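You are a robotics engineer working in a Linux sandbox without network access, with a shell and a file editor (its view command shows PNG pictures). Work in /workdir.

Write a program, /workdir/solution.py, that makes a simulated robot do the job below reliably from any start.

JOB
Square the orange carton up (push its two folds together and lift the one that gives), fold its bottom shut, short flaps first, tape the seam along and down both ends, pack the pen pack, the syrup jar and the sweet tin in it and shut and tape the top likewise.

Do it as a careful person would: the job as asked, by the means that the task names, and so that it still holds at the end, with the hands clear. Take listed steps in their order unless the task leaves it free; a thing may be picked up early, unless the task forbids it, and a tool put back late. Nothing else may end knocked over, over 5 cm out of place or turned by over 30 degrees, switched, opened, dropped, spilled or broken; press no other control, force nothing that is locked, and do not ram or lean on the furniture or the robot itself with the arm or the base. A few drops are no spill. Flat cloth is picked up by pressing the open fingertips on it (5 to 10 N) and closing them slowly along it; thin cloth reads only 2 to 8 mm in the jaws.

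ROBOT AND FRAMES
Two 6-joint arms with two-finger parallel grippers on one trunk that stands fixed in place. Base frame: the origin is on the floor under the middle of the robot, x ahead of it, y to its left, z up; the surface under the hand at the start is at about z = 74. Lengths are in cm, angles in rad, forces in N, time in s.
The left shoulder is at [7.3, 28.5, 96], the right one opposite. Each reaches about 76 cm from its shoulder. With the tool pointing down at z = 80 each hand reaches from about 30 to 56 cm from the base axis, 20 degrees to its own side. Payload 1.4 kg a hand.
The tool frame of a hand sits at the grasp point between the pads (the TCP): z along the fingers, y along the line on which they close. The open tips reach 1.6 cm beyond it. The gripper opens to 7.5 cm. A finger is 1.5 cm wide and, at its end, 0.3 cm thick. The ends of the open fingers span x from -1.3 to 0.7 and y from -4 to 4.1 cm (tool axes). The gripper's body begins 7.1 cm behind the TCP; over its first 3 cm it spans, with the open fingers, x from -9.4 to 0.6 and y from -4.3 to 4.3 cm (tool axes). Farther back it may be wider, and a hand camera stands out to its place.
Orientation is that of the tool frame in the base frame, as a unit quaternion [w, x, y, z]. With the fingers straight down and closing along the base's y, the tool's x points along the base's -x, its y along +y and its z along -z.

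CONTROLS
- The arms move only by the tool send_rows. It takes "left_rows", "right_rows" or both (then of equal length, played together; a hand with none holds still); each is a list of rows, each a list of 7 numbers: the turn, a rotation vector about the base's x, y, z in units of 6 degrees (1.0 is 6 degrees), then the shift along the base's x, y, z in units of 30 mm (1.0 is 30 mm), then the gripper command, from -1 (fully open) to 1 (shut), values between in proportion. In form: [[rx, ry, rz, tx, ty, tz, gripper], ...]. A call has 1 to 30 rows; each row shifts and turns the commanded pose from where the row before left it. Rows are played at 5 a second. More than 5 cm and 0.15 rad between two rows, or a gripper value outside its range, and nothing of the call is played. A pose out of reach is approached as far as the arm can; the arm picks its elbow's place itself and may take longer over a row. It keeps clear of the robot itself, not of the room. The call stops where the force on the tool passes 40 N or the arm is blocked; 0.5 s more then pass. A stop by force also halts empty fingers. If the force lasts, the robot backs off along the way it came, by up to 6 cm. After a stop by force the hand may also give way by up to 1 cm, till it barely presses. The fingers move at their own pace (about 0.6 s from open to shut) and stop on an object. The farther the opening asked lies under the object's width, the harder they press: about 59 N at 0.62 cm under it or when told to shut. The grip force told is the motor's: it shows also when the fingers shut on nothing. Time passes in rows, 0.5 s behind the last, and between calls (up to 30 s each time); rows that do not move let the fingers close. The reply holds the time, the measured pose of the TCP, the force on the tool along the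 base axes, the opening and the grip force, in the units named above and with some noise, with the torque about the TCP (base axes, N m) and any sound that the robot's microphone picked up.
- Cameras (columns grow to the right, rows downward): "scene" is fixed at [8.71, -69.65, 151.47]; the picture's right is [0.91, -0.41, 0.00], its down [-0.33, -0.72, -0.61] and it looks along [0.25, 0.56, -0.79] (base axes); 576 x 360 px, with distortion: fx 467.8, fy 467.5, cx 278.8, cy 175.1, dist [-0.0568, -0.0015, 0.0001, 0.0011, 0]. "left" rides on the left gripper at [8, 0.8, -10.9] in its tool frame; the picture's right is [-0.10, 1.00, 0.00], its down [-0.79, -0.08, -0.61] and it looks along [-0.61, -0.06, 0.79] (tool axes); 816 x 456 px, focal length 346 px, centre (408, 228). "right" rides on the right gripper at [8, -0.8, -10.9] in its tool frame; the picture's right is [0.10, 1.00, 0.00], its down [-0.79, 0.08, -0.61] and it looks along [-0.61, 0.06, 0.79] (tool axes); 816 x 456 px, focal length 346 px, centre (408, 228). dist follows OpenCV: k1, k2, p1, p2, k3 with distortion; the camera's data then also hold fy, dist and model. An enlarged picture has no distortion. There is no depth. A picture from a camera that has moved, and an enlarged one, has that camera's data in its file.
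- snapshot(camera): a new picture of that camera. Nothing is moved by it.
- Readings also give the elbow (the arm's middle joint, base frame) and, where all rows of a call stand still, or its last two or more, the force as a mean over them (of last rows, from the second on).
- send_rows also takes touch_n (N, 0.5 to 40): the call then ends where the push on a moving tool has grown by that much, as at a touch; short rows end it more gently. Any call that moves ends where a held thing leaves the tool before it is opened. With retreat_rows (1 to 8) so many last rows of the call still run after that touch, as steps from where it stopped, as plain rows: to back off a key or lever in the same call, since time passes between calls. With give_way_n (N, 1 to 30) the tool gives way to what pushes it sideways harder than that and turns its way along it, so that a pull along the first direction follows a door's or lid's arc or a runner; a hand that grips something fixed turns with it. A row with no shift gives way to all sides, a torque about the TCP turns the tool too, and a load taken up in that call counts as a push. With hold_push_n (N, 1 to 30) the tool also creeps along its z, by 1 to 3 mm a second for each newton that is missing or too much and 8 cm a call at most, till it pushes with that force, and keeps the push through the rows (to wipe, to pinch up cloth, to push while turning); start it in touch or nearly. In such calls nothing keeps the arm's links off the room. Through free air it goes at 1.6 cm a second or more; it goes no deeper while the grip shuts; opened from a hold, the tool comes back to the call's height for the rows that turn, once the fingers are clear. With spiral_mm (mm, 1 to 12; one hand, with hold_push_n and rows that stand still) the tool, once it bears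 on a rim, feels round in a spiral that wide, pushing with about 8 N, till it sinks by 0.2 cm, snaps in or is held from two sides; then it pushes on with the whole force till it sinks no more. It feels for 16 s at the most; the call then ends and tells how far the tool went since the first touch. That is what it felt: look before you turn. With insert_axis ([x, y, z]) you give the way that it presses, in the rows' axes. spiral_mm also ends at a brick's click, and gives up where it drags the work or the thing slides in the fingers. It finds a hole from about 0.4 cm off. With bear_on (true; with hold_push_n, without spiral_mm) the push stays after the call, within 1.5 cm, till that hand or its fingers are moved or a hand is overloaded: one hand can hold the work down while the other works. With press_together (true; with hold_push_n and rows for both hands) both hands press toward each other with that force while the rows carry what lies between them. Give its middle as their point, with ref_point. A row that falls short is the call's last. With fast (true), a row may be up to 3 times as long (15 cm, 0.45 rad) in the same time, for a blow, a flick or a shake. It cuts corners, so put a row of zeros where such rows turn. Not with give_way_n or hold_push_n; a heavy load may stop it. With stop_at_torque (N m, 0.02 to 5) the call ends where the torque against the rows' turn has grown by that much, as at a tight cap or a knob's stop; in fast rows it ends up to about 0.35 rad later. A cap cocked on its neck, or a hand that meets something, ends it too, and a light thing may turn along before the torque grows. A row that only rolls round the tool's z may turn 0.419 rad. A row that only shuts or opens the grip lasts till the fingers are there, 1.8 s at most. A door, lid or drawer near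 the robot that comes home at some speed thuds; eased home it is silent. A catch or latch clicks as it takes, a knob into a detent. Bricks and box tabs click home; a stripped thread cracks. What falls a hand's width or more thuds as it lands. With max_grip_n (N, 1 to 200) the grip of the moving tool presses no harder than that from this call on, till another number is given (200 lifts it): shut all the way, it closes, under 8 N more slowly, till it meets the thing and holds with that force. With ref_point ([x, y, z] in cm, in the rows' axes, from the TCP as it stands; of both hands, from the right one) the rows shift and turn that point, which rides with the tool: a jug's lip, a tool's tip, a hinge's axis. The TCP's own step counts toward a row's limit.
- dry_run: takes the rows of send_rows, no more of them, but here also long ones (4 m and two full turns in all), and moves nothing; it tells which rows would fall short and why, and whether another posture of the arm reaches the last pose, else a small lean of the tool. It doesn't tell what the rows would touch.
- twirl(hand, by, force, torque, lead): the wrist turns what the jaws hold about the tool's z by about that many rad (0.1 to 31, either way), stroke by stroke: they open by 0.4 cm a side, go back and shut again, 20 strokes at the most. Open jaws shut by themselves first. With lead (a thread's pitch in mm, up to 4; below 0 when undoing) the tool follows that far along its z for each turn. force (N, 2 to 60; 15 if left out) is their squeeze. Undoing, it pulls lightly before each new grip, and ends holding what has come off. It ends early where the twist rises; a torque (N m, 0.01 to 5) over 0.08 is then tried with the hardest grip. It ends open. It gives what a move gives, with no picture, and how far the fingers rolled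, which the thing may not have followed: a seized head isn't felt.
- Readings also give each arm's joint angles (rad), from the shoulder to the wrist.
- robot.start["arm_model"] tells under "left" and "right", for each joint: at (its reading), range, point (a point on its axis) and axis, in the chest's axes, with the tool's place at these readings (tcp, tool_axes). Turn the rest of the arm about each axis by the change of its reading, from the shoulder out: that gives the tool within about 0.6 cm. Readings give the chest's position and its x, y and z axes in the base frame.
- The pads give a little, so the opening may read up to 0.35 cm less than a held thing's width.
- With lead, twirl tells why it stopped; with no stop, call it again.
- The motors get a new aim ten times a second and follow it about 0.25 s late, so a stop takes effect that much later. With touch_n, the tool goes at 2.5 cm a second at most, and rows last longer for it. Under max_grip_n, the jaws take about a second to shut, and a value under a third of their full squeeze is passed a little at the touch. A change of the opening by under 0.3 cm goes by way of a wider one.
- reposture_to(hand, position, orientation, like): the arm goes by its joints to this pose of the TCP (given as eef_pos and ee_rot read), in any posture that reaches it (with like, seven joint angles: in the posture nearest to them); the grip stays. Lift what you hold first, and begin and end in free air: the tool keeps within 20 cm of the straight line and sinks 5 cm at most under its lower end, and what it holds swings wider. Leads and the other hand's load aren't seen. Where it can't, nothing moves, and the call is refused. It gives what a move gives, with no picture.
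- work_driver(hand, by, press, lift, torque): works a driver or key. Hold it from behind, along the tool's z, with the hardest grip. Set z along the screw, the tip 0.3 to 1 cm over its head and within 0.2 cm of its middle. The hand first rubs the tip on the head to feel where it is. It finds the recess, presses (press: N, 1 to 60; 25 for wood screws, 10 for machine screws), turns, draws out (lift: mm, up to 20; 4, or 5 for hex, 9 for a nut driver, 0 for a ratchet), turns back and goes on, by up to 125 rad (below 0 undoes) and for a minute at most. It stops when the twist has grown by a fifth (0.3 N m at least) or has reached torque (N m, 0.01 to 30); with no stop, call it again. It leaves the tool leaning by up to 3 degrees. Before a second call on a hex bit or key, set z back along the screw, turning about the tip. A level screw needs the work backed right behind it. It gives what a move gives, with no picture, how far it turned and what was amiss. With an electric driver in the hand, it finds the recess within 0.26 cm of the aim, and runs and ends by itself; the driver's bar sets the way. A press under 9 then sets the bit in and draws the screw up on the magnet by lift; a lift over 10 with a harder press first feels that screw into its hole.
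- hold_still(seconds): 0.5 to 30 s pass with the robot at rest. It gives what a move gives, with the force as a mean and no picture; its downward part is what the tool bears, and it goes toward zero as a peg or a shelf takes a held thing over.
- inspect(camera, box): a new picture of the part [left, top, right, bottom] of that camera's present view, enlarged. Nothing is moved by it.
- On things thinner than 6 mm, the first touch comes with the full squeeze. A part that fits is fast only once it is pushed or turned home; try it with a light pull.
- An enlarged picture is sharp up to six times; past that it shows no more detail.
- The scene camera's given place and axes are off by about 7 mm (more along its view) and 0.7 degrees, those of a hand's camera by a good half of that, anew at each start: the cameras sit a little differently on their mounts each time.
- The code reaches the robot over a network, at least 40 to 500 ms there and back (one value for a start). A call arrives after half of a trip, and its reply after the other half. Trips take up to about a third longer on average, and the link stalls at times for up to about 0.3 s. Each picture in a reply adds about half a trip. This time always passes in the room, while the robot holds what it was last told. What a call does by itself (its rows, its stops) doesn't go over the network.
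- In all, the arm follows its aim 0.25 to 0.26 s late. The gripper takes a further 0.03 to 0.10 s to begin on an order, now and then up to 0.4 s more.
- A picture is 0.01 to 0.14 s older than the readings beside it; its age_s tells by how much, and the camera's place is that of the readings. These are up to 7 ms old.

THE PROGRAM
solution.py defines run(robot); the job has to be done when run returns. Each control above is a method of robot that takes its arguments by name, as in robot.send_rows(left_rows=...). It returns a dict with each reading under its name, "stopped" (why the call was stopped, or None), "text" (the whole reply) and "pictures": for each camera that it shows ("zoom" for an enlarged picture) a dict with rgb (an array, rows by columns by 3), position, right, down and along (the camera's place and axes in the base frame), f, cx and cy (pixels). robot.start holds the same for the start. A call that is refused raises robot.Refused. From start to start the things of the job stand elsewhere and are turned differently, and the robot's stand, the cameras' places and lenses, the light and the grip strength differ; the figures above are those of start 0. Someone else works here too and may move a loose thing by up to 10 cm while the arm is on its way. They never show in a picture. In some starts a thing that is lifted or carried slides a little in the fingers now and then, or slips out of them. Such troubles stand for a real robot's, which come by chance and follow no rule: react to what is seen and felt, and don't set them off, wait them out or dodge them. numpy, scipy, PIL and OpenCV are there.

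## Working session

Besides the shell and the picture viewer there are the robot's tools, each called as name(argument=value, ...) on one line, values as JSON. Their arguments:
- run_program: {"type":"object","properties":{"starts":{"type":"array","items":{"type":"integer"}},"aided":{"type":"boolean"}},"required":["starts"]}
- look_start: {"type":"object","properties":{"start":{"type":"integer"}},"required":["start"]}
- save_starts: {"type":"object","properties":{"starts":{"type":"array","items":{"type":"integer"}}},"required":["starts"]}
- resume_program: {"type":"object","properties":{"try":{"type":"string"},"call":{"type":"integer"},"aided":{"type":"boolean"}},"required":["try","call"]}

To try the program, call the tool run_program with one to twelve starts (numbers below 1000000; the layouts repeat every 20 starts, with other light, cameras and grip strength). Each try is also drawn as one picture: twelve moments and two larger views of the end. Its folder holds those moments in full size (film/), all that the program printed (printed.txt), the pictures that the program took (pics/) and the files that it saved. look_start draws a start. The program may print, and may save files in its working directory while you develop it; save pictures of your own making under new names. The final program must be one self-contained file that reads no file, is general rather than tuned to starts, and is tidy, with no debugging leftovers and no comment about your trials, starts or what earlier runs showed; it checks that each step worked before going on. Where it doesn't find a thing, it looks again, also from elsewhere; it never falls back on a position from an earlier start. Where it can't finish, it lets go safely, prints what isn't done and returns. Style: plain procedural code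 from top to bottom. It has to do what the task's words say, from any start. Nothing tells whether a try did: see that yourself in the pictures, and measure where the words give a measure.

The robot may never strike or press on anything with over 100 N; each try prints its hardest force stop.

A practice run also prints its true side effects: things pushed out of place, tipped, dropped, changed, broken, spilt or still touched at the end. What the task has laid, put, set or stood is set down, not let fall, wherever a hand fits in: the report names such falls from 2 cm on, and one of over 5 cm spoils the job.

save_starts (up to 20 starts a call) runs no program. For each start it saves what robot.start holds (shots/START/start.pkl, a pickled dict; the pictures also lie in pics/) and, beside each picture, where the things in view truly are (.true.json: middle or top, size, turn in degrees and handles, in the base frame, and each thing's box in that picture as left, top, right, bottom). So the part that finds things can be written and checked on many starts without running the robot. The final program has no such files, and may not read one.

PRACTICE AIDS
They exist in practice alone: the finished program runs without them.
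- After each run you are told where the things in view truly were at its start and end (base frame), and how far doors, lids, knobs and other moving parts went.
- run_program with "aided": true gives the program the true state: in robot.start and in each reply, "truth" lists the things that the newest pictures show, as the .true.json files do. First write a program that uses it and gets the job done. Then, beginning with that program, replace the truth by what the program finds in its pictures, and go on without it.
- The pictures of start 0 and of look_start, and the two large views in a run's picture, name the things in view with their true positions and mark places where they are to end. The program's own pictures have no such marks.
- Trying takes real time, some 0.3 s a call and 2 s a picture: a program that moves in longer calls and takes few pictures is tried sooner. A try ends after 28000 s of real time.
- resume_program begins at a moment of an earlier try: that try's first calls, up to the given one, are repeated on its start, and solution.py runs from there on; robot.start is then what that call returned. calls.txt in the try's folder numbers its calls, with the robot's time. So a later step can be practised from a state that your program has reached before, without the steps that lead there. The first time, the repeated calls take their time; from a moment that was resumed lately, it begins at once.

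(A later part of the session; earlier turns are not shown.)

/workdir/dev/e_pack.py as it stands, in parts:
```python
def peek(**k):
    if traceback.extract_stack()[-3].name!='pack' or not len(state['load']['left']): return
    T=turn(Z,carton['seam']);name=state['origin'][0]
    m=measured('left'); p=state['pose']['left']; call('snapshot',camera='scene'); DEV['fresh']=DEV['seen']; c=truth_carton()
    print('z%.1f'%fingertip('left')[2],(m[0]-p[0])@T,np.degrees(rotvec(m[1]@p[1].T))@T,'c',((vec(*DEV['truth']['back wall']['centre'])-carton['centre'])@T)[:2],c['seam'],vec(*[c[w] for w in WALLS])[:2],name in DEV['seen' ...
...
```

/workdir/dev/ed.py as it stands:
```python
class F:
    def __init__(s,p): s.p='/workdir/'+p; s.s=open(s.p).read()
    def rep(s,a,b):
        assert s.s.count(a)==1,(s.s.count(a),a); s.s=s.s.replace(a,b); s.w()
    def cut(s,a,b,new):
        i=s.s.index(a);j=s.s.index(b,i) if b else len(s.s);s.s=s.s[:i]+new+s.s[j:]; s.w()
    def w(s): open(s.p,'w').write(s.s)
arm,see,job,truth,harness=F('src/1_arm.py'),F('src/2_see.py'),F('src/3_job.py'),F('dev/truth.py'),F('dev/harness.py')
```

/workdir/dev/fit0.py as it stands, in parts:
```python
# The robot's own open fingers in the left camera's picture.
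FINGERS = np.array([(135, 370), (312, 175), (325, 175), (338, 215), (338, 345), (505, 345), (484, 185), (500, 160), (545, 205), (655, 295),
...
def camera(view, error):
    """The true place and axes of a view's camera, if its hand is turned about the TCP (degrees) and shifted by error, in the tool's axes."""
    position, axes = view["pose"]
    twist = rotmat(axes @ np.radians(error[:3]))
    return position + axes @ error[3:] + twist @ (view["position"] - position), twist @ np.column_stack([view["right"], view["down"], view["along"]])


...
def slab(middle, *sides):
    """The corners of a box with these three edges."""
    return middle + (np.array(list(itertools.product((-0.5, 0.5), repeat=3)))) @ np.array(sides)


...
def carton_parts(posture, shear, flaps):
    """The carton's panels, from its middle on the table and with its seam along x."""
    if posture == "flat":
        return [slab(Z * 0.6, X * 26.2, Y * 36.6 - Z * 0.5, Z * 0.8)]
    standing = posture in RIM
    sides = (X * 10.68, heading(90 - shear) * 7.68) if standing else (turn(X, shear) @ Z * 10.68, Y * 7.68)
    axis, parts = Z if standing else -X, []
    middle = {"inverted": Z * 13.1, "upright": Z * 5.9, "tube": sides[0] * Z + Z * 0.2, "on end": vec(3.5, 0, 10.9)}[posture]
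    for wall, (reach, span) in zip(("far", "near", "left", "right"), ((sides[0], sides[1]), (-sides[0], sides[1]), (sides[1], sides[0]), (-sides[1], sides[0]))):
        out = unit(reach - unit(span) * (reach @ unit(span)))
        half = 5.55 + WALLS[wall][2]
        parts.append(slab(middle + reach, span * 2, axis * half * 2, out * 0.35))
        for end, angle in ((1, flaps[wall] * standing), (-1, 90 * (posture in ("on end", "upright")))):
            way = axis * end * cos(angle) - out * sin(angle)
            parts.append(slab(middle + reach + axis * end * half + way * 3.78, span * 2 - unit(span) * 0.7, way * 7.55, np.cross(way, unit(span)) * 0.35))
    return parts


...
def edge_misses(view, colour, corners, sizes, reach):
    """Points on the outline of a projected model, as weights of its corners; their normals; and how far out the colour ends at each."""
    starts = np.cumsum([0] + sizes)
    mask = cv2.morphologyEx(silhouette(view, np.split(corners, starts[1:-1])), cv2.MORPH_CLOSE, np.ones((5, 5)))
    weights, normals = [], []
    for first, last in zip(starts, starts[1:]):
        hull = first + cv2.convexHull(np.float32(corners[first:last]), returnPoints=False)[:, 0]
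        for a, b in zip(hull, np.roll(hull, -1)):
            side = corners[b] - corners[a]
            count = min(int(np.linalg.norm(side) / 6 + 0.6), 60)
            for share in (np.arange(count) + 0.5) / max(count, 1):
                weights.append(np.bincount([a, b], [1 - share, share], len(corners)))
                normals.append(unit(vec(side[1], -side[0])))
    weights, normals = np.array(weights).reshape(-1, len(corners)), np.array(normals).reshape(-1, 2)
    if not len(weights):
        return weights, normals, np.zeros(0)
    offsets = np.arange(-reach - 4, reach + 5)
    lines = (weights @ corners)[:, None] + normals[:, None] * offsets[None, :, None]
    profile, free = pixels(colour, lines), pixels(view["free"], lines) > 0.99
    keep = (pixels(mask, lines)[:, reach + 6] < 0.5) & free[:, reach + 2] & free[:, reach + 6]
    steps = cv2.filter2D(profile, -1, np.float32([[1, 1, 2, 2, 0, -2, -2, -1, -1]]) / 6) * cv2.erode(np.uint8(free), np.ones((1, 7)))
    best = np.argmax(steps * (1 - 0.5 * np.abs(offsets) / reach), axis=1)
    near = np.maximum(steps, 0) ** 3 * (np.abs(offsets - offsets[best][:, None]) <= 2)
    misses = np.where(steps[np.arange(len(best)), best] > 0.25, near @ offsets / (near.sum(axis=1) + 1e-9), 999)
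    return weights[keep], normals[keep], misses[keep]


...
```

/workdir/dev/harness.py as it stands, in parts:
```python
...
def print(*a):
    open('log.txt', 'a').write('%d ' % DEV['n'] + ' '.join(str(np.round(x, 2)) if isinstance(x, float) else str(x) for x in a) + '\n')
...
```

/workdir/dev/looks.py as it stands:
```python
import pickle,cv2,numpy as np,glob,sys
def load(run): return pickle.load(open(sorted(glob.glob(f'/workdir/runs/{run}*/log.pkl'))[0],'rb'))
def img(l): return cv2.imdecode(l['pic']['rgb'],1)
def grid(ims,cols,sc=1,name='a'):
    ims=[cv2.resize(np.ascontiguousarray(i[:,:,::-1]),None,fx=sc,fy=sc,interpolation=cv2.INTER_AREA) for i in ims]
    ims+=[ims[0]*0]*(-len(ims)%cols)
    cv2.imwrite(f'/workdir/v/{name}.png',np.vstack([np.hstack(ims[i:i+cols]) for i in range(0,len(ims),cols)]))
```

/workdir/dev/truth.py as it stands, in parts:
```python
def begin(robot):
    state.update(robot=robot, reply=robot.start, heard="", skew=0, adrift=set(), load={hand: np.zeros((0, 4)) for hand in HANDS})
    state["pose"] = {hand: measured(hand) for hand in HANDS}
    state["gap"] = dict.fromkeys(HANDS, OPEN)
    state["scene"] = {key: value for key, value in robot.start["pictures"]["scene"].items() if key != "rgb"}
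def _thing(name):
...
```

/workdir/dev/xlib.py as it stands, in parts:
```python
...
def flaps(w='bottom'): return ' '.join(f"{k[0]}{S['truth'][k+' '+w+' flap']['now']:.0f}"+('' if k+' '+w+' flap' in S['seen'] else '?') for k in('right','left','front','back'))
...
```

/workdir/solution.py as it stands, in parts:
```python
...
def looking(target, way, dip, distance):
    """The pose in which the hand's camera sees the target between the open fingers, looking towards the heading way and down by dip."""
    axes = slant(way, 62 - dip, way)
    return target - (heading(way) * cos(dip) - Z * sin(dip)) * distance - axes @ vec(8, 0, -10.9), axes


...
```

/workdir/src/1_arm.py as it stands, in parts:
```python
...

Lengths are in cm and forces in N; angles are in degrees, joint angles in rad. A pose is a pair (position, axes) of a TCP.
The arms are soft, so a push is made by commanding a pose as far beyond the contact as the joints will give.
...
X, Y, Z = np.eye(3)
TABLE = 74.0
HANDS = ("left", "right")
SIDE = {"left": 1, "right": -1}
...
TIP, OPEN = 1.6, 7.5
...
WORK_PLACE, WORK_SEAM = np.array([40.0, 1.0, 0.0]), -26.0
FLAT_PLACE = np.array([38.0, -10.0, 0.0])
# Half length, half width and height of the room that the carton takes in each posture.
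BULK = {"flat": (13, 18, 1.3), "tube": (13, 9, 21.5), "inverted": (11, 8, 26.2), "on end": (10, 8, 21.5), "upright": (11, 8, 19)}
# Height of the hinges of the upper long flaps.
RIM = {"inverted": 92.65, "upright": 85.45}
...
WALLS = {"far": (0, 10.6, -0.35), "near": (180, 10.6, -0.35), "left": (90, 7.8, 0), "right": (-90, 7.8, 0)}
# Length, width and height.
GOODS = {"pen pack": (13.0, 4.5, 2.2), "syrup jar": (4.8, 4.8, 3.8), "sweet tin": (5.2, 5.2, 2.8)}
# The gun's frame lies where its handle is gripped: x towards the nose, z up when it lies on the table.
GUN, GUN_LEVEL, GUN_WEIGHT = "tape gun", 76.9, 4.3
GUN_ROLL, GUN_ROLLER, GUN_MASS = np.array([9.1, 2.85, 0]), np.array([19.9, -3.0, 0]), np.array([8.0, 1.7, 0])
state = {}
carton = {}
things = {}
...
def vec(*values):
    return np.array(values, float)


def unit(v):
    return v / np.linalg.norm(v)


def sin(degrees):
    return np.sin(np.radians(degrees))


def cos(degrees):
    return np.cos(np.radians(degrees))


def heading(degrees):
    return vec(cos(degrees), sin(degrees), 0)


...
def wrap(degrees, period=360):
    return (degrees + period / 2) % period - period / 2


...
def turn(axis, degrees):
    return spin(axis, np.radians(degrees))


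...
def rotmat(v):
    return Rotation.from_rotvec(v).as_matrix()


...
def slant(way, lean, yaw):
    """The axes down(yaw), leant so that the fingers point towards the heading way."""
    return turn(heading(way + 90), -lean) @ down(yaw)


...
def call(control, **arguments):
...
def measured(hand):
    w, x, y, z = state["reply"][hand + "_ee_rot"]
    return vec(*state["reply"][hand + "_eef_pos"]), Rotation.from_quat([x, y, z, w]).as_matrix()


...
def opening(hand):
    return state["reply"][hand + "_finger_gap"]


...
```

View /workdir/v/a.png

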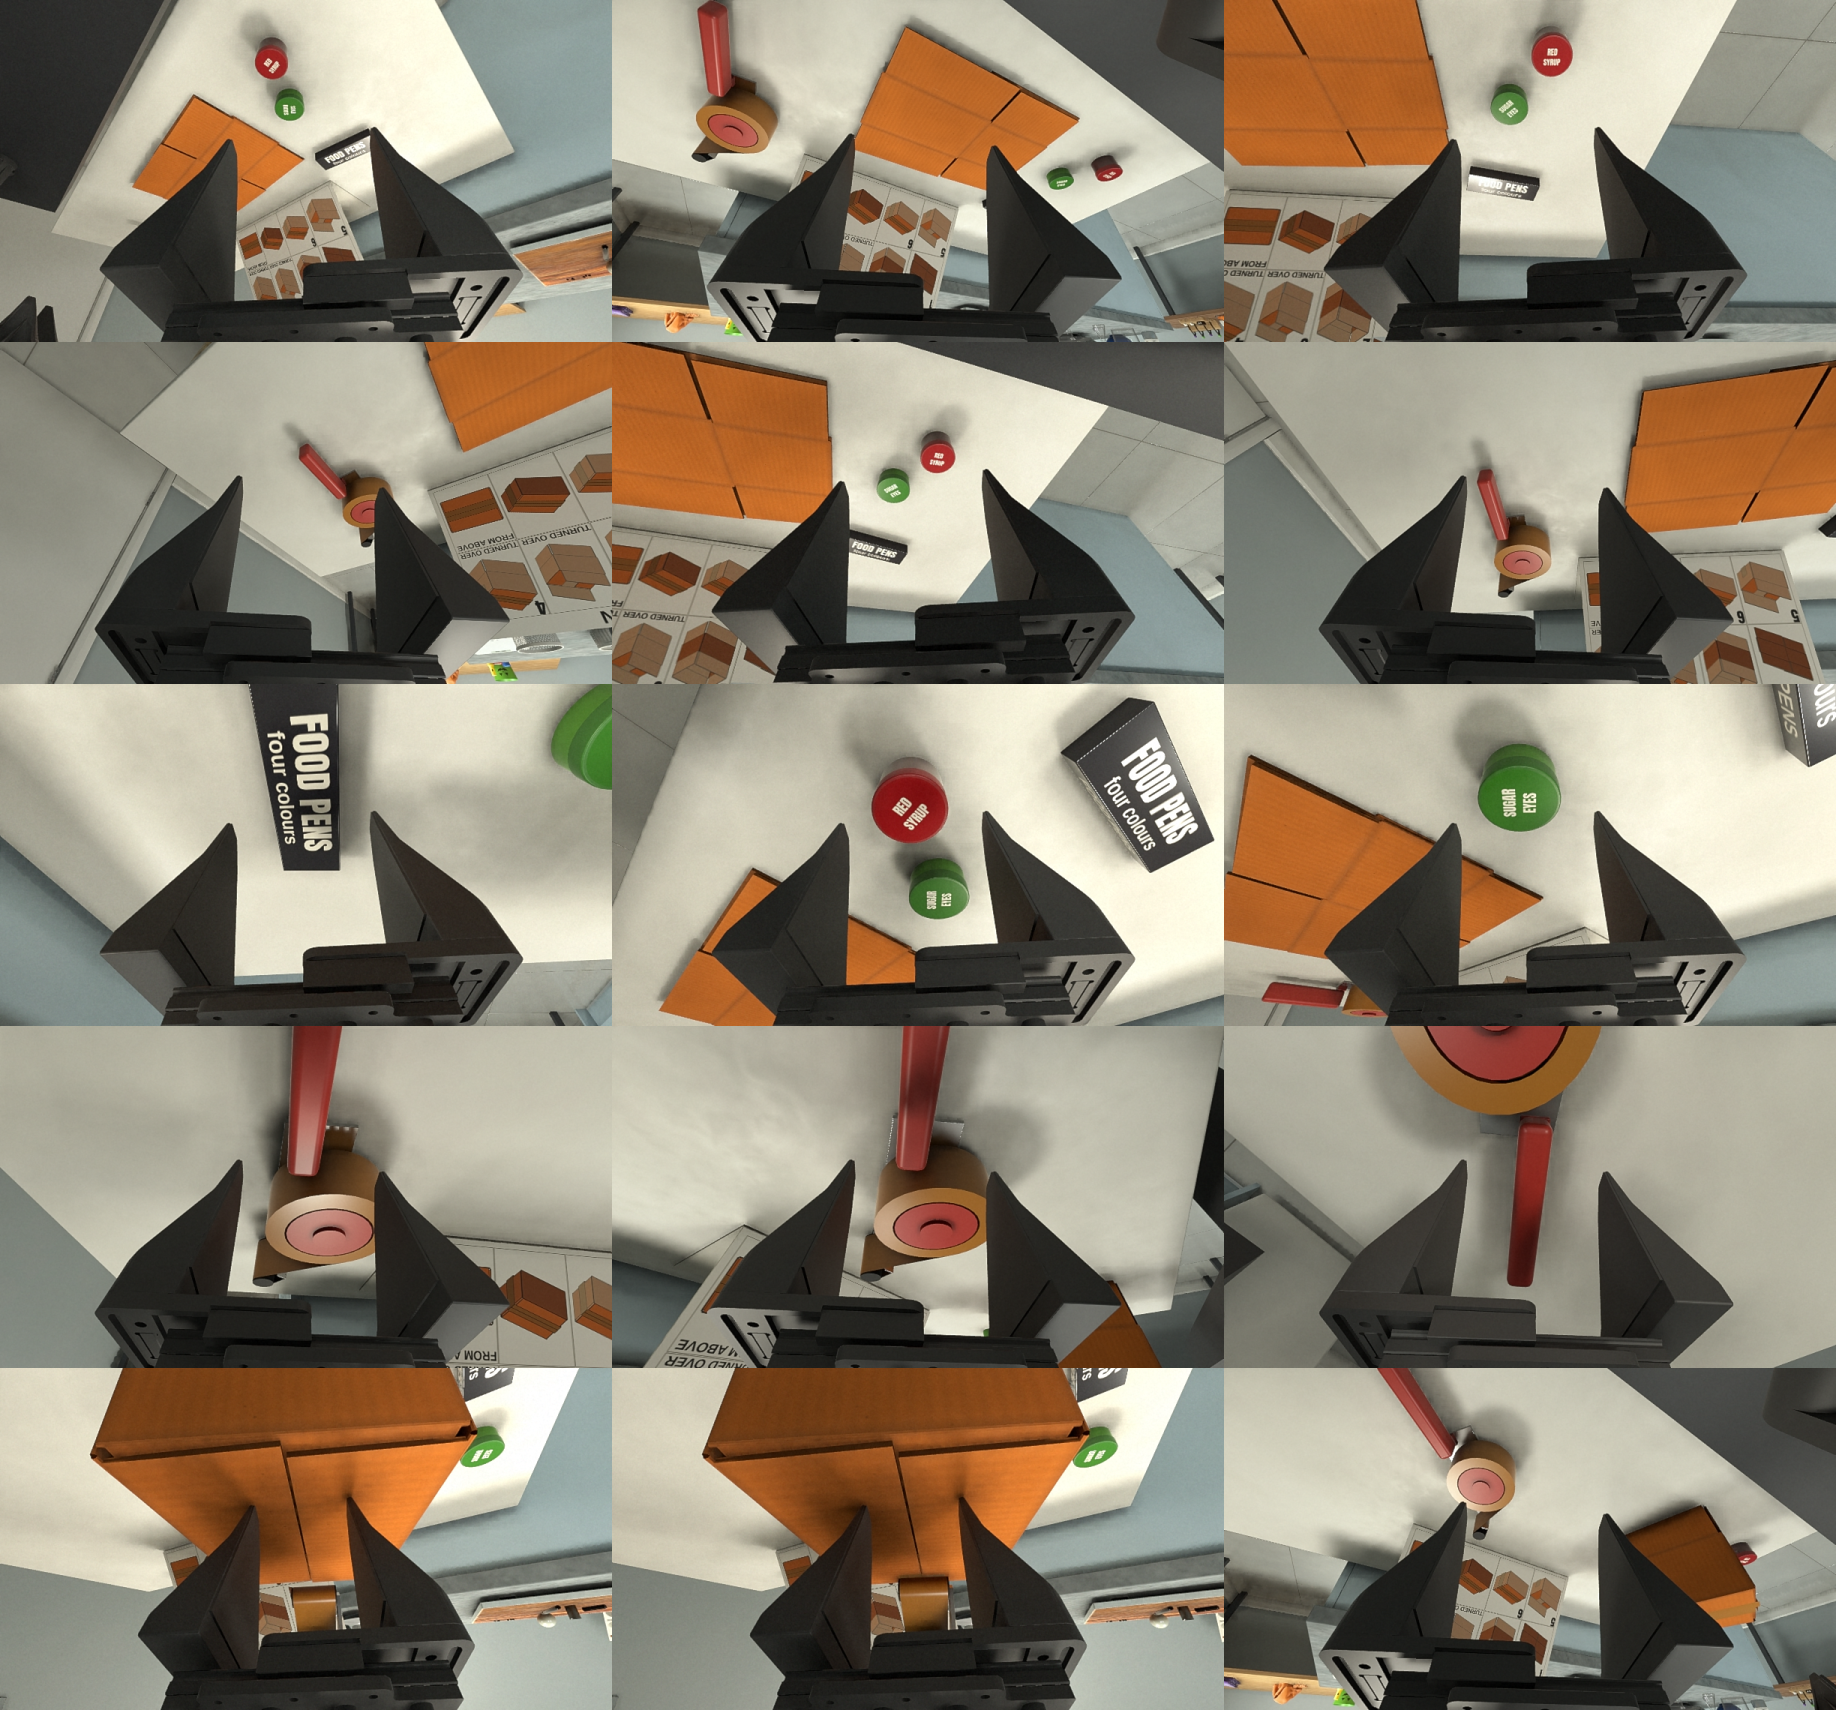

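```bash
cd /workdir && cp src/2_see.py dev/see_old.py && cat > src/2_see.py <<'E'
# ---------------------------------------------------------------- matching models to pictures

# The robot's own open fingers in the left camera's picture.
FINGERS = np.array([(135, 370), (312, 175), (325, 175), (338, 215), (338, 345), (505, 345), (484, 185), (500, 160), (545, 205), (655, 295),
                    (715, 370), (715, 456), (135, 456)])
# Middle and half width of the hue, and the least saturation.
COLOURS = {"orange": (26, 14, 0.48), "red": (358, 11, 0.3), "green": (115, 35, 0.25)}
# How far a hand may be turned about its TCP (degrees) and shifted from where it is read, in the tool's axes.
HAND_ERROR = vec(3, 3, 3, 0.5, 0.5, 0.5)


def ramp(value, low, high):
    return np.clip((value - low) / (high - low), 0, 1)


def colour_maps(rgb):
    """How well each pixel has each colour, from 0 to 1."""
    hue, saturation, value = cv2.split(cv2.cvtColor(cv2.GaussianBlur(np.float32(rgb), (0, 0), 0.8), cv2.COLOR_RGB2HSV))
    maps = {colour: ramp(np.abs(wrap(hue - middle)), width + 4, width - 2) * ramp(saturation, pale - 0.12, pale + 0.12)
            for colour, (middle, width, pale) in COLOURS.items()}
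    dark = ramp(value / (cv2.morphologyEx(value, cv2.MORPH_CLOSE, np.ones((161, 161))) + 1), 0.62, 0.35) * ramp(saturation, 0.55, 0.4)
    return {**maps, "black": cv2.morphologyEx(dark, cv2.MORPH_CLOSE, np.ones((11, 11)))}


def make_view(hand, picture, pose, gap):
    hidden = cv2.fillPoly(np.zeros(picture["rgb"].shape[:2], np.uint8), [FINGERS], 1)
    hidden = cv2.dilate(hidden, np.ones((17, 17 + int(35 * abs(OPEN - gap)))))[:, ::SIDE[hand]]
    return {**picture, **colour_maps(picture["rgb"]), "pose": pose, "free": hidden == 0, "error": state["error"][hand]}


def look(hand):
    picture = call("snapshot", camera=hand)["pictures"][hand]
    return make_view(hand, picture, measured(hand), opening(hand))


def project(view, points, error=None):
    """The pixels of points, allowing for the error of the hand that carries the camera."""
    position, axes = view["pose"]
    error = view["error"] if error is None else error
    twist = rotmat(axes @ np.radians(error[:3]))
    lens = position + axes @ error[3:] + twist @ (view["position"] - position)
    local = (points - lens) @ twist @ np.column_stack([view["right"], view["down"], view["along"]])
    return local[..., :2] / np.maximum(local[..., 2:], 1) * view["f"] + (view["cx"], view["cy"])


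def sample(image, pixels):
    return cv2.remap(np.float32(image), np.float32(pixels), None, cv2.INTER_LINEAR)


def slab(middle, *edges):
    """The corners of a box with these three edges."""
    return middle + np.array(list(itertools.product((-0.5, 0.5), repeat=3))) @ np.array(edges)


def drum(middle, radius, bottom, top):
    return np.array([middle + heading(way) * radius + Z * z for way in range(0, 360, 20) for z in (bottom, top)])


def silhouette(size, parts):
    mask = np.zeros(size, np.uint8)
    for corners in parts:
        cv2.fillConvexPoly(mask, cv2.convexHull(np.int32(corners * 16)), 1, shift=4)
    return mask


def edge_misses(view, colour, corners, starts, reach):
    """Points on the outline of a projected model, as weights of its corners; their normals; and how far out the colour ends at each."""
    weights, normals = [np.zeros(len(corners))], [X[:2]]
    for first, last in zip(starts, starts[1:]):
        hull = first + cv2.convexHull(np.float32(corners[first:last]), returnPoints=False)[:, 0]
        for a, b in zip(hull, np.roll(hull, -1)):
            side = corners[b] - corners[a]
            count = min(int(np.linalg.norm(side) / 6 + 0.6), 60)
            for share in (np.arange(count) + 0.5) / max(count, 1):
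                weights.append(np.bincount([a, b], [1 - share, share], len(corners)))
                normals.append(unit(vec(side[1], -side[0])))
    weights, normals, offsets = np.array(weights), np.array(normals), np.arange(-reach - 4, reach + 5)
    lines = (weights @ corners)[:, None] + normals[:, None] * offsets[None, :, None]
    inside = cv2.morphologyEx(silhouette(view["free"].shape, np.split(corners, starts[1:-1])), cv2.MORPH_CLOSE, np.ones((5, 5)))
    free = cv2.erode(np.uint8(sample(view["free"], lines) > 0.99), np.ones((1, 7)))
    keep = (sample(inside, lines)[:, reach + 6] < 0.5) & (free[:, reach + 4] > 0)
    steps = cv2.filter2D(sample(view[colour], lines), -1, np.float32([[1, 1, 2, 2, 0, -2, -2, -1, -1]]) / 6) * free
    best = offsets[np.argmax(steps * (1 - 0.5 * np.abs(offsets) / reach), axis=1)]
    near = np.maximum(steps, 0) ** 3 * (np.abs(offsets - best[:, None]) <= 2)
    misses = np.where(near.max(axis=1) > 0.25 ** 3, near @ offsets / (near.sum(axis=1) + 1e-9), 999)
    return weights[keep], normals[keep], misses[keep]


def fit(views, colour, shape, guess, spread, slack=1.0):
    """Lays the outline of a model on the edges of its colour, changing its values and the errors of the hands by no more than it must.

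    The values are x, y, yaw and the arguments of shape, which gives the model's parts.
    Returns the share of the outline that matches, the values and the errors.
    """
    def corners(values):
        return np.vstack(shape(*values[3:])) @ turn(Z, values[2]).T + vec(*values[:2], TABLE)

    size, starts = len(guess), np.cumsum([0] + [len(part) for part in shape(*guess[3:])])
    prior = np.concatenate([guess] + [view["error"] for view in views])
    values, spreads = prior, np.concatenate([spread] + [HAND_ERROR * slack] * len(views))
    for reach in (40, 40, 25, 25, 15, 10, 6, 4):
        nudged = [values, *(values + np.eye(len(values)) * 0.01)]
        points = [corners(v[:size]) for v in nudged[:size + 1]]
        points += points[:1] * (len(values) - size)
        rows, wanted, shares = [np.diag(1 / spreads)], [(prior - values) / spreads], []
        for k, view in enumerate(views):
            drawn = np.array([project(view, p, v[size + 6 * k:][:6]) for v, p in zip(nudged, points)])
            weights, normals, misses = edge_misses(view, colour, drawn[0], starts, reach)
            trust = (misses < 999) / (1 + (misses * 2.5 / reach) ** 2) / (1.5 + reach / 5)
            rows.append(np.einsum("psk,sk,s->sp", weights @ (drawn[1:] - drawn[0]) * 100, normals, trust))
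            wanted.append(misses * trust)
            shares.append((np.abs(misses) < 2.5).sum() / (len(misses) + 3))
            view["drawn"] = weights @ drawn[0], misses
        values = values + np.linalg.lstsq(np.vstack(rows), np.concatenate(wanted), rcond=None)[0]
    return np.mean(shares), values[:size], values[size:].reshape(-1, 6)


def likely_places(views, colour, parts, yaws):
    """The few (x, y, yaw) at which a plan of the table, drawn from the views, looks most like the plan of the parts."""
    x, y = np.meshgrid(np.arange(8, 76, 0.5), np.arange(-90, 50, 0.5))
    grid = np.dstack([x, y, np.full_like(x, TABLE + np.mean([part[:, 2].mean() for part in parts]))])
    shown, lacking = (np.max([sample(np.abs(level - view[colour]) * view["free"], project(view, grid)) for view in views], axis=0) for level in (0, 1))
    shown, likeness = shown * (1 - lacking), []
    for yaw in yaws:
        plan = silhouette((101, 101), [(part @ turn(Z, yaw).T)[:, :2] * 2 + 50 for part in parts])
        ring = cv2.dilate(plan, np.ones((11, 11))) - cv2.dilate(plan, np.ones((5, 5)))
        likeness.append(cv2.filter2D(shown - lacking / 2, -1, plan / plan.sum(), borderType=cv2.BORDER_CONSTANT)
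                        + cv2.filter2D(lacking / 2 - shown, -1, ring / ring.sum(), borderType=cv2.BORDER_CONSTANT))
    likeness, places = np.array(likeness), []
    for _ in range(3):
        k, *cell = np.unravel_index(likeness.argmax(), likeness.shape)
        places.append(vec(*grid[tuple(cell)][:2], yaws[k]))
        likeness[np.ix_(np.abs(wrap(np.array(yaws) - yaws[k])) < 30)] -= 9 * (np.hypot(x - places[-1][0], y - places[-1][1]) < 6)
    return places


# ---------------------------------------------------------------- finding things

def looking(target, way, dip, distance):
    """The pose in which the hand's camera sees the target between the open fingers, looking towards the heading way and down by dip."""
    axes = slant(way, 62 - dip, way)
    return target - (heading(way) * cos(dip) - Z * sin(dip)) * distance - axes @ vec(8, 0, -10.9), axes


# The two cameras see the work place from directions at right angles; the survey poses overlook the whole table.
WATCH = {"left": looking(WORK_PLACE + Z * 85, -32, 40, 42), "right": looking(WORK_PLACE + Z * 85, 58, 40, 42)}
SURVEYS = [{"left": looking(vec(46, 2, TABLE), -40, 47, 54), "right": looking(vec(44, -32, TABLE), 25, 47, 52)},
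           {"left": looking(vec(42, 8, TABLE), 10, 55, 42), "right": looking(vec(42, -70, TABLE), -40, 47, 54)},
           {"left": looking(vec(34, 8, TABLE), 20, 55, 42), "right": looking(vec(38, -58, TABLE), -10, 55, 42)}]
# For each loose thing: its colour, its parts of that colour, and the turn after which it looks the same again.
MODELS = {"pen pack": ("black", [slab(Z * 1.1, X * 13, Y * 4.5, Z * 2.2)], 180),
          "syrup jar": ("red", [drum(0, 2.4, 2.5, 3.8)], 10),
          "sweet tin": ("green", [drum(0, 2.6, 0, 2.8)], 10),
          GUN: ("red", [slab(vec(-3.3, 0, 2.9), X * 13, Y * 2.2, Z * 2.8), drum(GUN_ROLL, 3.7, 5.4, 5.5)], 360)}


def carton_parts(posture, shear, flaps):
    """The carton's panels, from its middle on the table and with its seam along x."""
    if posture == "flat":
        return [slab(Z * 0.6, X * 26.2, Y * 36.6 - Z * 0.5, Z * 0.8)]
    standing = posture in RIM
    long, short = (X * 10.68, heading(90 - shear) * 7.68) if standing else (turn(X, shear) @ Z * 10.68, Y * 7.68)
    axis, parts = Z if standing else -X, []
    middle = {"inverted": Z * 13.1, "upright": Z * 5.9, "tube": (long + 0.2) * Z, "on end": vec(3.5, 0, 10.9)}[posture]
    for wall, reach, span in (("far", long, short), ("near", -long, short), ("left", short, long), ("right", -short, long)):
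        out = unit(reach - unit(span) * (reach @ unit(span)))
        half = 5.55 + WALLS[wall][2]
        parts.append(slab(middle + reach / 2 + out * 0.09, span * 2, axis * half * 2, reach + out * 0.18))
        for end, angle in ((1, flaps[wall] * standing), (-1, 90 * (posture in ("on end", "upright")))):
            way = axis * end * cos(angle) - out * sin(angle)
            parts.append(slab(middle + reach + axis * end * half + way * 3.78, span * 2 - unit(span) * 0.7, way * 7.55, np.cross(way, unit(span)) * 0.35))
    return parts


def spot_thing(view, name, least):
    """Notes where a thing lies, if at least this share of its outline is found in the view."""
    colour, parts, period = MODELS[name]
    guesses = likely_places([view], colour, parts, range(0, period, 10))
    share, values, _ = max((fit([view], colour, lambda: parts, guess, vec(3, 3, 15), 0.4) for guess in guesses), key=lambda match: match[0])
    view["share"] = share, values
    if share >= least:
        things[name] = vec(*values[:2], 0), wrap(values[2], period)
    return share >= least


def spot_carton(views, posture):
    """The best match of the carton in this posture."""
    def shape(shear, left, right):
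        return carton_parts(posture, shear, {**carton, "left": left, "right": right})

    form = [0, carton["left"], carton["right"]]
    guesses = [vec(*carton["centre"][:2], carton["seam"])] + likely_places(views, "orange", shape(*form), range(-80, 50, 10))[:2]
    return max((fit(views, "orange", shape, np.r_[guess, form], vec(5, 5, 15, 8, 20, 20)) for guess in guesses), key=lambda match: match[0])


E
cat > dev/vt.py <<'E'
import sys,os,time;sys.path.insert(0,'/workdir')
exec(open('/workdir/src/1_arm.py').read())
exec(open('/workdir/src/2_see.py').read())
from looks import *
np.set_printoptions(precision=1,suppress=True,linewidth=200)
def reset(): state['error']={h:np.zeros(6) for h in HANDS}
reset()
def V(l): return make_view(l['hand'],{**{k:np.array(v) for k,v in l['pic'].items()},'rgb':img(l)},l['pose'][l['hand']],l['gap'][l['hand']])
def draw(v):
    im=v['rgb'].copy()
    for p,m in zip(*v.get('drawn',((),()))): cv2.circle(im,tuple(np.int32(p.round()).tolist()),2,(0,255,0) if abs(m)<2.5 else (0,0,255),-1)
    return im
def pairs(run):
    L=load(run)['looks'];return [(L[i-1],l) for i,l in enumerate(L) if 'true' in l]
def true_thing(l,name):
    t=l['truth'][name];c=vec(*t['centre'][:2],0)
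    return (c+turn(Z,t['yaw'])@vec(-5.5,-2,0),t['yaw']) if name==GUN else (c,t['yaw'] if name=='pen pack' else 0)
RUNS=[]
for d in sorted(glob.glob('/workdir/runs/*/log.pkl')):
    r=d.split('/')[-2]
    if int(r[:3])>=56 and os.path.getsize(d)>1e6: RUNS.append(r)
E
cat > /tmp/a.py <<'E'
from vt import *
print(RUNS)
# calibrate the flat model
R=[]
for r in RUNS:
  for a,b in pairs(r):
    t=b['true']
    if t['posture']!='flat' or 'gap' not in a: continue
    vs=[V(a),V(b)]
    s,v,e=fit(vs,'orange',lambda L,W,hl,hr,bl,br:[np.array([(x*L/2,y*W/2,z) for x in(-1,1) for y,zs in((1,(bl,hl)),(-1,(br,hr))) for z in zs])],vec(*t['centre'][:2],t['seam'],26.2,36.6,.8,.8,0,0),vec(3,3,5,.01,1,.5,.5,.01,.01))
    R.append(np.r_[s*10,v[:3]-[*t['centre'][:2],t['seam']],v[3:7],e.ravel()])
R=np.array(R);print(len(R));print(np.median(R,0));print(R.std(0));print(R.min(0));print(R.max(0))
E
./py /tmp/a.py
```

```text
['056_start0', '056_start13', '056_start4', '056_start5', '058_start0', '058_start13', '058_start19', '058_start4', '058_start5', '059_start19', '062_start0', '062_start12', '062_start19', '062_start4', '062_start5', '062_start6', '064_start4', '065_start4', '066_start0', '066_start19', '066_start5', '066_start6', '067_start0', '067_start19', '067_start4', '067_start5', '067_start6', '068_start1', '068_start19', '068_start5', '068_start6', '071_start5']
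63
[ 9.6  0.2  0.1  0.1 26.2 35.7  0.5  0.9 -0.6 -1.9 -0.6  0.   0.1 -0.1 -1.3 -0.7  1.6  0.  -0.  -0. ]
[0.5 0.3 0.5 0.9 0.  0.6 0.1 0.2 2.4 2.5 1.  0.1 0.2 0.1 2.7 1.7 2.2 0.1 0.1 0.2]
[ 6.7 -0.2 -1.3 -1.5 26.2 35.   0.2  0.4 -4.  -4.4 -2.6 -0.2 -0.3 -0.3 -6.1 -3.2 -2.4 -0.2 -0.2 -0.3]
[ 9.7  1.8  1.1  3.  26.2 36.9  0.9  1.2  4.8  3.3  1.3  0.1  0.3  0.1  4.8  2.2  5.4  0.2  0.2  0.3]
```

```bash
cd /workdir && cat > /tmp/e.py <<'E'
from ed import *
see.rep('[slab(Z * 0.6, X * 26.2, Y * 36.6 - Z * 0.5, Z * 0.8)]','[slab(Z * 0.4, X * 26.2, Y * 35.9 - Z * 0.2, Z * 0.7)]')
E
./py /tmp/e.py; cat > dev/vcarton.py <<'E'
from vt import *
from multiprocessing import Pool
keep,slack=float(sys.argv[1]),float(sys.argv[2])
def one(r):
  R=[];reset();last=None
  for k,(a,b) in enumerate(pairs(r)):
    t=b['true'];p=t['posture']
    if 'gap' not in a: continue
    carton.clear();carton.update(dict.fromkeys(WALLS,0),centre=FLAT_PLACE,seam=0);carton.update(a['carton'])
    if p in RIM: carton.update({w:min((0,48,90),key=lambda x:abs(x-t[w])) for w in WALLS})
    same=last is not None and np.linalg.norm(last-a['pose']['left'][0])<2;last=a['pose']['left'][0]
    if not same: reset()
    vs=[V(a),V(b)]
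    def shape(shear, left, right): return carton_parts(p, shear, {**carton, "left": left, "right": right})
    form = [0, carton["left"], carton["right"]]
    s,v,e=fit(vs,'orange',shape,np.r_[t['centre'][:2]+(1,-1),t['seam']+3,form],vec(5,5,15,8,20,20),slack if same else 1)
    state['error']=dict(zip(HANDS,e*keep))
    sh=t.get('shear',0)*(-1 if p in('tube','upright') else 1)
    d=(vec(*v[:2],0)-t['centre'])@turn(Z,t['seam'])
    R.append((r,k,p,np.r_[s*10,d[:2],v[2]-t['seam'],v[3]-sh,(v[4]-t.get('left',0))*(p in RIM),(v[5]-t.get('right',0))*(p in RIM)]))
  return R
R=sum(Pool(2).map(one,[r for r in RUNS if int(r[:3])>=62]),[])
for p in BULK:
    A=np.array([x[3] for x in R if x[2]==p]);print(p,len(A),'med',np.median(A,0),'sd',A.std(0),'min',A[:,0].min().round(1),'max',np.abs(A).max(0)[1:])
if len(sys.argv)>3:
  for x in R:
    if x[3][0]<7 or np.abs(x[3][1:3]).max()>1.1 or abs(x[3][3])>2.5 or abs(x[3][4])>3.5: print(*x)
E
time ./py dev/vcarton.py 0 1 v; ./py dev/vcarton.py 1 0.3
```

```text
flat 48 med [ 9.5  0.3  0.2 -0.3 -0.   0.   0. ] sd [0.2 0.5 0.5 1.2 0.  0.  0. ] min 8.8 max [1.6 1.2 3.9 0.  0.  0. ]
tube 18 med [ 9.5  0.5  0.5 -0.9  0.2  0.   0. ] sd [0.2 0.3 0.4 1.4 0.3 0.  0. ] min 9.1 max [0.7 0.8 2.6 0.8 0.  0. ]
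inverted 194 med [ 8.9  0.2  0.9 -0.1 -0.6 -1.3 -1.1] sd [1.2 0.7 1.1 1.6 4.2 4.9 9.5] min 2.6 max [ 3.   8.3  5.4 20.7 18.4 42.3]
on end 3 med [ 9.2 -0.2  0.   0.7  0.1  0.   0. ] sd [0.4 0.2 0.3 0.7 0.  0.  0. ] min 8.5 max [0.6 0.4 2.1 0.2 0.  0. ]
upright 36 med [ 9.5 -0.1  0.1  1.  -0.7 -0.9  1.2] sd [0.2 0.2 0.3 1.  0.7 1.5 2.5] min 9.0 max [ 0.4  0.9  3.2  2.   5.  12.7]
062_start0 5 inverted [ 9.   0.8  1.3 -1.6  0.5 -0.8 -1.2]
062_start0 7 inverted [  7.5  -0.4   0.8   2.5  -8.9  -3.7 -18.6]
062_start0 8 inverted [  7.4   0.    1.1   0.7  -0.   -4.4 -12.5]
062_start0 9 inverted [  7.4  -0.7   0.9   0.5  -8.4  -2.9 -12.1]
062_start0 10 inverted [ 8.9  0.6  0.8 -0.9 -4.1 -4.   2.3]
062_start0 11 inverted [  8.   -0.8   0.9   0.1 -11.3  -0.   -7.5]
062_start0 12 inverted [  7.4  -0.6   0.9   0.6  -7.6  -4.3 -10.2]
062_start0 13 inverted [  7.2  -0.3   1.8   3.   -2.5 -12.5 -19.2]
062_start0 14 inverted [  5.9  -0.5   0.2   2.5  -6.4  12.8 -19.1]
062_start19 3 inverted [  9.2   0.4   1.1   0.8   1.1 -10.9  -3.6]
062_start19 7 inverted [ 7.8 -1.5  1.4  5.  -0.1 -1.9  5.2]
062_start19 8 inverted [ 7.5 -0.   0.9 -1.6 -7.3  0.7  7.4]
062_start19 9 inverted [ 7.6 -1.3  1.8  3.9 -1.  -3.9  7.9]
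062_start19 10 inverted [ 8.  -0.2  0.9  0.6 -3.7  3.1  1.9]
062_start19 18 inverted [ 9.6  0.5  1.1 -0.7  0.4 -0.3 -2.4]
062_start5 4 inverted [ 9.3  0.3  1.3 -0.8 -2.   2.  -0.5]
062_start5 5 inverted [  9.6   0.9   1.3  -0.6  -0.4 -15.   -2.5]
062_start5 6 inverted [  9.5   0.9   1.4  -0.6  -0.4 -15.   -2.3]
062_start5 7 inverted [ 9.   0.3  1.3 -0.9 -3.   3.5  1. ]
062_start5 8 inverted [  7.9   0.5   1.7   0.2  -3.    0.  -42. ]
062_start5 9 inverted [  7.8   0.5   1.7   0.2  -3.   -0.1 -40.2]
062_start5 10 inverted [ 9.   0.1  1.3 -0.6 -3.6  1.5  0.2]
062_start5 11 inverted [  8.3   0.7   1.4  -0.9  -0.8 -10.6 -42. ]
062_start5 12 inverted [  8.3   0.7   1.4  -0.9  -0.8 -10.8 -42.3]
062_start5 13 inverted [ 9.   0.1  1.2 -1.3 -4.4  1.1  1. ]
062_start5 14 inverted [  8.4   0.6   1.6  -1.   -1.  -10.4 -42.1]
062_start5 15 inverted [  8.3   0.5   1.6  -1.   -0.9  -9.2 -42.2]
062_start6 0 flat [ 8.8  0.5  1.1 -0.3 -0.   0.   0. ]
062_start6 2 tube [ 9.3  0.5  0.4  2.6 -0.3  0.   0. ]
062_start6 7 inverted [ 7.9 -0.2  0.6  1.  -4.  -0.1  5.3]
062_start6 8 inverted [ 8.4 -0.6  0.9  3.2 -0.2 -2.2 -0.8]
062_start6 10 inverted [ 8.5 -0.6  0.5  1.5 -6.5 -8.3 11.2]
062_start6 11 inverted [ 9.1 -0.6  0.9  3.4 -0.4 -6.   0.5]
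062_start6 13 inverted [ 8.6 -0.6  0.5  1.9 -6.  -4.8 10.7]
062_start6 25 upright [ 9.3 -0.4  0.4  3.2  0.8 -0.2 12.7]
062_start6 26 upright [ 9.6 -0.3  0.6  2.6 -0.8 -0.6  1.9]
062_start6 32 upright [ 9.5 -0.1  0.7  2.5 -0.8 -1.   1.4]
066_start0 5 inverted [ 8.3  0.6  1.2 -0.2 -0.  -3.8 -3.4]
066_start0 7 inverted [ 7.6 -0.6  0.9 -0.1 -8.5 -1.3 -8.8]
066_start0 8 inverted [ 7.7  0.6  1.3 -2.1 -0.5 -4.4 13.1]
066_start0 10 inverted [ 7.6 -0.4  0.9  0.3 -8.  -9.6 -8.1]
066_start0 11 inverted [  7.9   0.6   1.4  -1.3   0.4 -10.8  12.1]
066_start0 13 inverted [  7.6  -0.5   0.8   0.5  -7.7  -1.8 -10.1]
066_start0 14 inverted [ 8.1  0.6  1.3 -1.4 -0.4 -5.5 10.7]
066_start19 4 inverted [ 8.2  0.2  1.2 -0.9 -0.1 -3.  11.9]
066_start5 3 inverted [ 8.9  0.2  1.4  1.8  3.3  3.6 -7.6]
066_start5 4 inverted [ 8.6  0.2  1.4  2.   3.5  0.2 -8.2]
066_start5 5 inverted [ 8.8  0.3  1.4  0.1  0.   3.5 -3.4]
066_start5 6 inverted [ 8.8  0.4  1.3 -0.8 -1.7  3.2 -0.8]
066_start5 7 inverted [ 8.7  0.2  1.4  2.   3.6 -0.2 -8.8]
066_start6 0 flat [ 8.8  0.5  1.2 -0.3  0.  -0.  -0. ]
066_start6 2 flat [ 9.4  0.9 -0.1  2.9 -0.  -0.  -0. ]
066_start6 4 flat [ 9.6  1.5  0.1  3.9 -0.   0.   0. ]
066_start6 6 flat [ 9.6  1.6  0.1  3.5  0.   0.  -0. ]
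067_start0 4 inverted [ 9.1  0.6  0.9 -0.7 -4.8 -0.5  1.7]
067_start0 6 inverted [ 7.8  0.4  1.3 -1.1 -0.9 -2.6 14. ]
067_start0 7 inverted [ 8.5  0.6  1.1 -0.8 -0.4 -1.7 -3.1]
067_start0 8 inverted [ 8.3  0.4  1.1  0.  -0.7  0.6 -5.2]
067_start0 14 inverted [ 9.5  0.8  1.2 -1.1 -0.3 -1.2 -0.9]
067_start19 5 inverted [ 8.5  0.2  1.1 -1.8 -0.7 -0.9 12.3]
067_start19 6 inverted [  7.5  -0.8   0.9  -1.1 -11.2  -2.4  14.1]
067_start19 7 inverted [ 7.5 -0.5  0.8  0.9 -7.4  1.  -7.9]
067_start4 8 inverted [ 3.3  2.3 -2.7 -3.3  9.7 18.4  7.3]
067_start4 9 inverted [  2.7   1.2  -7.8  -5.1   0.2  -0.6 -14.8]
067_start4 10 inverted [ 2.6  1.2 -8.3 -5.4 -0.3  2.8  1.7]
067_start4 11 inverted [ 3.8  1.5 -2.  -1.3  6.2  1.   3.7]
067_start4 12 inverted [ 3.3  0.9 -0.7 -0.3  4.  -7.5 -0.2]
067_start4 13 inverted [ 8.4 -3.  -2.7 -1.   0.7 -1.9 -1.9]
067_start4 14 inverted [  5.3   0.3  -0.6   4.3   2.7   9.7 -15. ]
067_start4 15 inverted [  5.4  -0.   -0.6   5.3   3.9   9.6 -20.5]
067_start4 16 inverted [  5.6   0.3  -0.6   4.    5.5   7.6 -16.2]
067_start4 17 inverted [ 5.   0.8 -0.4  1.7  9.6  1.1 -3.7]
067_start4 18 inverted [ 5.4  0.6 -0.8  1.7  5.   3.5 -2.3]
067_start5 3 inverted [ 9.1  0.2  1.4  1.3  2.9  1.4 -7.2]
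067_start5 4 inverted [ 8.8  0.   1.4 -0.7 -8.  -5.   6.1]
067_start5 5 inverted [ 8.9  0.2  1.2 -0.7 -5.5  2.9  1.6]
067_start5 6 inverted [ 8.9 -0.1  1.1 -0.3 -6.7  2.1  0.4]
067_start5 7 inverted [ 9.   0.7  1.2 -1.2 -3.6 -6.1  1. ]
067_start5 8 inverted [ 8.9  0.2  1.2 -1.2 -5.2  1.5  1.7]
067_start5 9 inverted [ 8.9 -0.   1.1 -0.8 -7.1  1.1  0.8]
067_start5 10 inverted [ 8.1 -0.4  1.  -0.1 -9.9  3.9  7.6]
067_start5 11 inverted [  8.4  -0.6   1.   -0.5 -11.2   3.    2.6]
067_start5 12 inverted [  8.4  -0.5   1.1  -0.7 -10.3   1.8   2.3]
067_start5 13 inverted [  8.3  -0.7   1.   -0.2 -12.2   4.3   7.8]
067_start6 0 flat [ 8.8  0.5  1.2 -0.3  0.   0.   0. ]
067_start6 2 tube [ 9.1  0.4  0.   2.6 -0.3  0.  -0. ]
067_start6 9 inverted [ 9.5  0.1  0.4  2.7 -0.2 -0.9 -1.7]
067_start6 12 inverted [ 9.6  0.1  0.5  3.  -0.4 -0.2 -0.3]
067_start6 16 inverted [ 9.5  0.   0.5  2.9 -0.3 -0.1 -0.6]
068_start1 2 tube [ 9.4  0.5 -0.8 -2.6  0.6 -0.   0. ]
068_start1 3 inverted [ 9.2  0.4 -0.3 -1.3 -9.2 -3.3  3.5]
068_start1 4 inverted [ 9.2  1.3 -0.5 -1.9 -2.5 -3.2  1.7]
068_start1 5 inverted [ 9.1  1.1 -0.4  0.7  2.5 -9.3 -5.5]
068_start1 6 inverted [ 9.5  1.3 -0.5 -2.1 -0.3 -0.  -2.6]
068_start1 7 inverted [ 9.6  1.4 -0.5 -2.5 -0.9 -0.8 -2.6]
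068_start1 8 inverted [ 9.6  1.4 -0.5 -1.8 -0.8 -0.5 -1.6]
068_start19 6 inverted [ 9.6  0.5  1.1  0.1  0.2 -0.5 -2.2]
068_start19 7 inverted [ 9.7  0.5  1.1 -0.9 -0.1 -1.5 -0.9]
068_start5 3 inverted [  8.6   0.2   1.4   2.9   5.9   0.3 -11.3]
068_start5 4 inverted [  7.6  -1.8   1.9   1.1 -16.6  -2.8  13.1]
068_start5 5 inverted [ 8.4  0.3  1.3 -1.  -4.7  0.9  2.1]
068_start5 6 inverted [  7.4  -2.3   1.8   3.1 -17.4   0.6  13.6]
068_start5 7 inverted [ 8.8  0.2  1.3 -1.3 -3.4  1.4  1.2]
068_start5 8 inverted [  7.3  -2.6   1.8   2.3 -19.4   0.4  12.1]
068_start5 9 inverted [ 8.4  0.2  1.3 -0.7 -4.7 -0.8  1.6]
068_start5 10 inverted [  7.4  -2.9   1.8   3.1 -20.7  -0.9  13. ]
068_start6 0 flat [ 8.9  0.5  1.1 -0.3  0.   0.   0. ]
068_start6 5 inverted [ 9.4 -0.1  0.6  2.8 -0.3 -0.2 -1.9]
068_start6 7 inverted [ 9.5  0.   0.6  2.9 -0.1 -1.2 -1.8]
071_start5 0 inverted [  8.2  -0.7   1.5  -0.6 -10.9 -10.8   7. ]
flat 48 med [ 9.4  0.4  0.1 -0.3 -0.   0.   0. ] sd [0.5 0.5 0.5 1.2 0.  0.  0. ] min 7.8 max [1.6 1.2 3.9 0.  0.  0. ]
tube 18 med [ 9.5  0.5  0.5 -0.9  0.2  0.   0. ] sd [0.2 0.3 0.4 1.4 0.3 0.  0. ] min 9.1 max [0.7 0.8 2.6 0.8 0.  0. ]
inverted 194 med [ 9.2  0.5  0.7 -0.7 -0.5 -2.1 -1.3] sd [1.4 0.5 0.8 2.6 2.3 4.8 5. ] min 1.1 max [ 2.6  4.6 21.6 15.6 14.8 39.5]
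on end 3 med [ 9.  -0.3 -0.1  0.8 -0.1  0.   0. ] sd [0.4 0.2 0.2 0.5 0.2 0.  0. ] min 8.5 max [0.5 0.3 1.7 0.4 0.  0. ]
upright 36 med [ 9.5 -0.2  0.1  0.9 -0.9 -1.3  1.6] sd [0.2 0.2 0.3 0.8 0.5 1.7 1.6] min 9.1 max [0.4 0.6 2.  1.8 7.4 4.2]
real	0m34.767s
user	1m4.297s
sys	0m0.575s
```

```bash
cd /workdir && cat > /tmp/a.py <<'E'
from vt import *
ims=[]
for r,k in (('068_start5',8),('067_start5',9),('066_start0',7),('068_start1',3)):
    a,b=pairs(r)[k];t=b['true'];p=t['posture'];vs=[V(a),V(b)]
    def shape(shear, left, right): return carton_parts(p, shear, {**t, "left": left, "right": right})
    print(r,{k:round(v) for k,v in t.items() if k not in('centre','posture')})
    for sh in (t['shear'],0):
        s,v,e=fit(vs,'orange',shape,np.r_[t['centre'][:2],t['seam'],sh,0,0],vec(5,5,15,8,20,20))
        print(round(s,2),t['centre'][:2],v,e.ravel())
    ims+=[draw(x)[:380,150:666] for x in vs]
grid(ims,4,0.9)
E
./py /tmp/a.py
```

```text
068_start5 {'seam': -7, 'shear': 18, 'far': -1, 'near': 1, 'left': 8, 'right': 1}
0.91 [39.2 -2.6] [40.  -1.2 -7.2 19.8 -0.7 -1.6] [ 2.6 -3.5 -0.2 -0.1 -0.4  0.5 -3.1  3.4  1.9 -0.2  0.3  0.6]
0.75 [39.2 -2.6] [38.4 -0.9 -6.6  7.8  4.9  6.9] [ 2.1 -2.2  0.9 -0.1 -0.2  0.1 -3.3  3.6  1.3 -0.   0.1  0.5]
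067_start5 {'seam': -25, 'shear': 6, 'far': 1, 'near': 1, 'left': 1, 'right': 1}
0.94 [39.5  1. ] [ 40.6   2.  -26.1   5.8   2.9   1.1] [ 2.  -3.1 -0.9 -0.1 -0.2 -0.1 -2.3  3.6  3.3 -0.   0.1  0.5]
0.91 [39.5  1. ] [ 40.4   1.9 -26.4   2.4   2.1   2.2] [ 2.  -3.1 -0.6 -0.  -0.2 -0.2 -2.1  3.8  3.6 -0.  -0.   0.4]
066_start0 {'seam': -25, 'shear': 4, 'far': 34, 'near': 1, 'left': 0, 'right': 0}
0.81 [39.8  0.9] [ 40.4   1.6 -26.6  -1.8  -2.9   4.4] [ 1.5 -3.1 -1.4  0.1  0.  -0.5 -0.8  0.6  5.5 -0.  -0.3 -0.1]
0.77 [39.8  0.9] [ 39.9   1.8 -25.8  -3.8  -2.4   6.5] [ 1.7 -2.3 -0.7  0.3  0.  -0.2 -1.1  0.6  4.7  0.  -0.3 -0. ]
068_start1 {'seam': -19, 'shear': 15, 'far': 0, 'near': 0, 'left': 2, 'right': 0}
0.95 [37.9  1.5] [ 39.2   0.6 -20.7  15.7  -6.7  -0.1] [ 0.7 -3.5 -1.  -0.2 -0.2  0.   3.6 -4.8 -0.5 -0.4  0.2 -0.3]
0.93 [37.9  1.5] [ 38.3   1.  -20.4   7.5  -1.9   2.8] [ 0.5 -2.8 -0.6 -0.1 -0.1 -0.2  3.6 -4.8 -0.6 -0.2  0.  -0.3]
```

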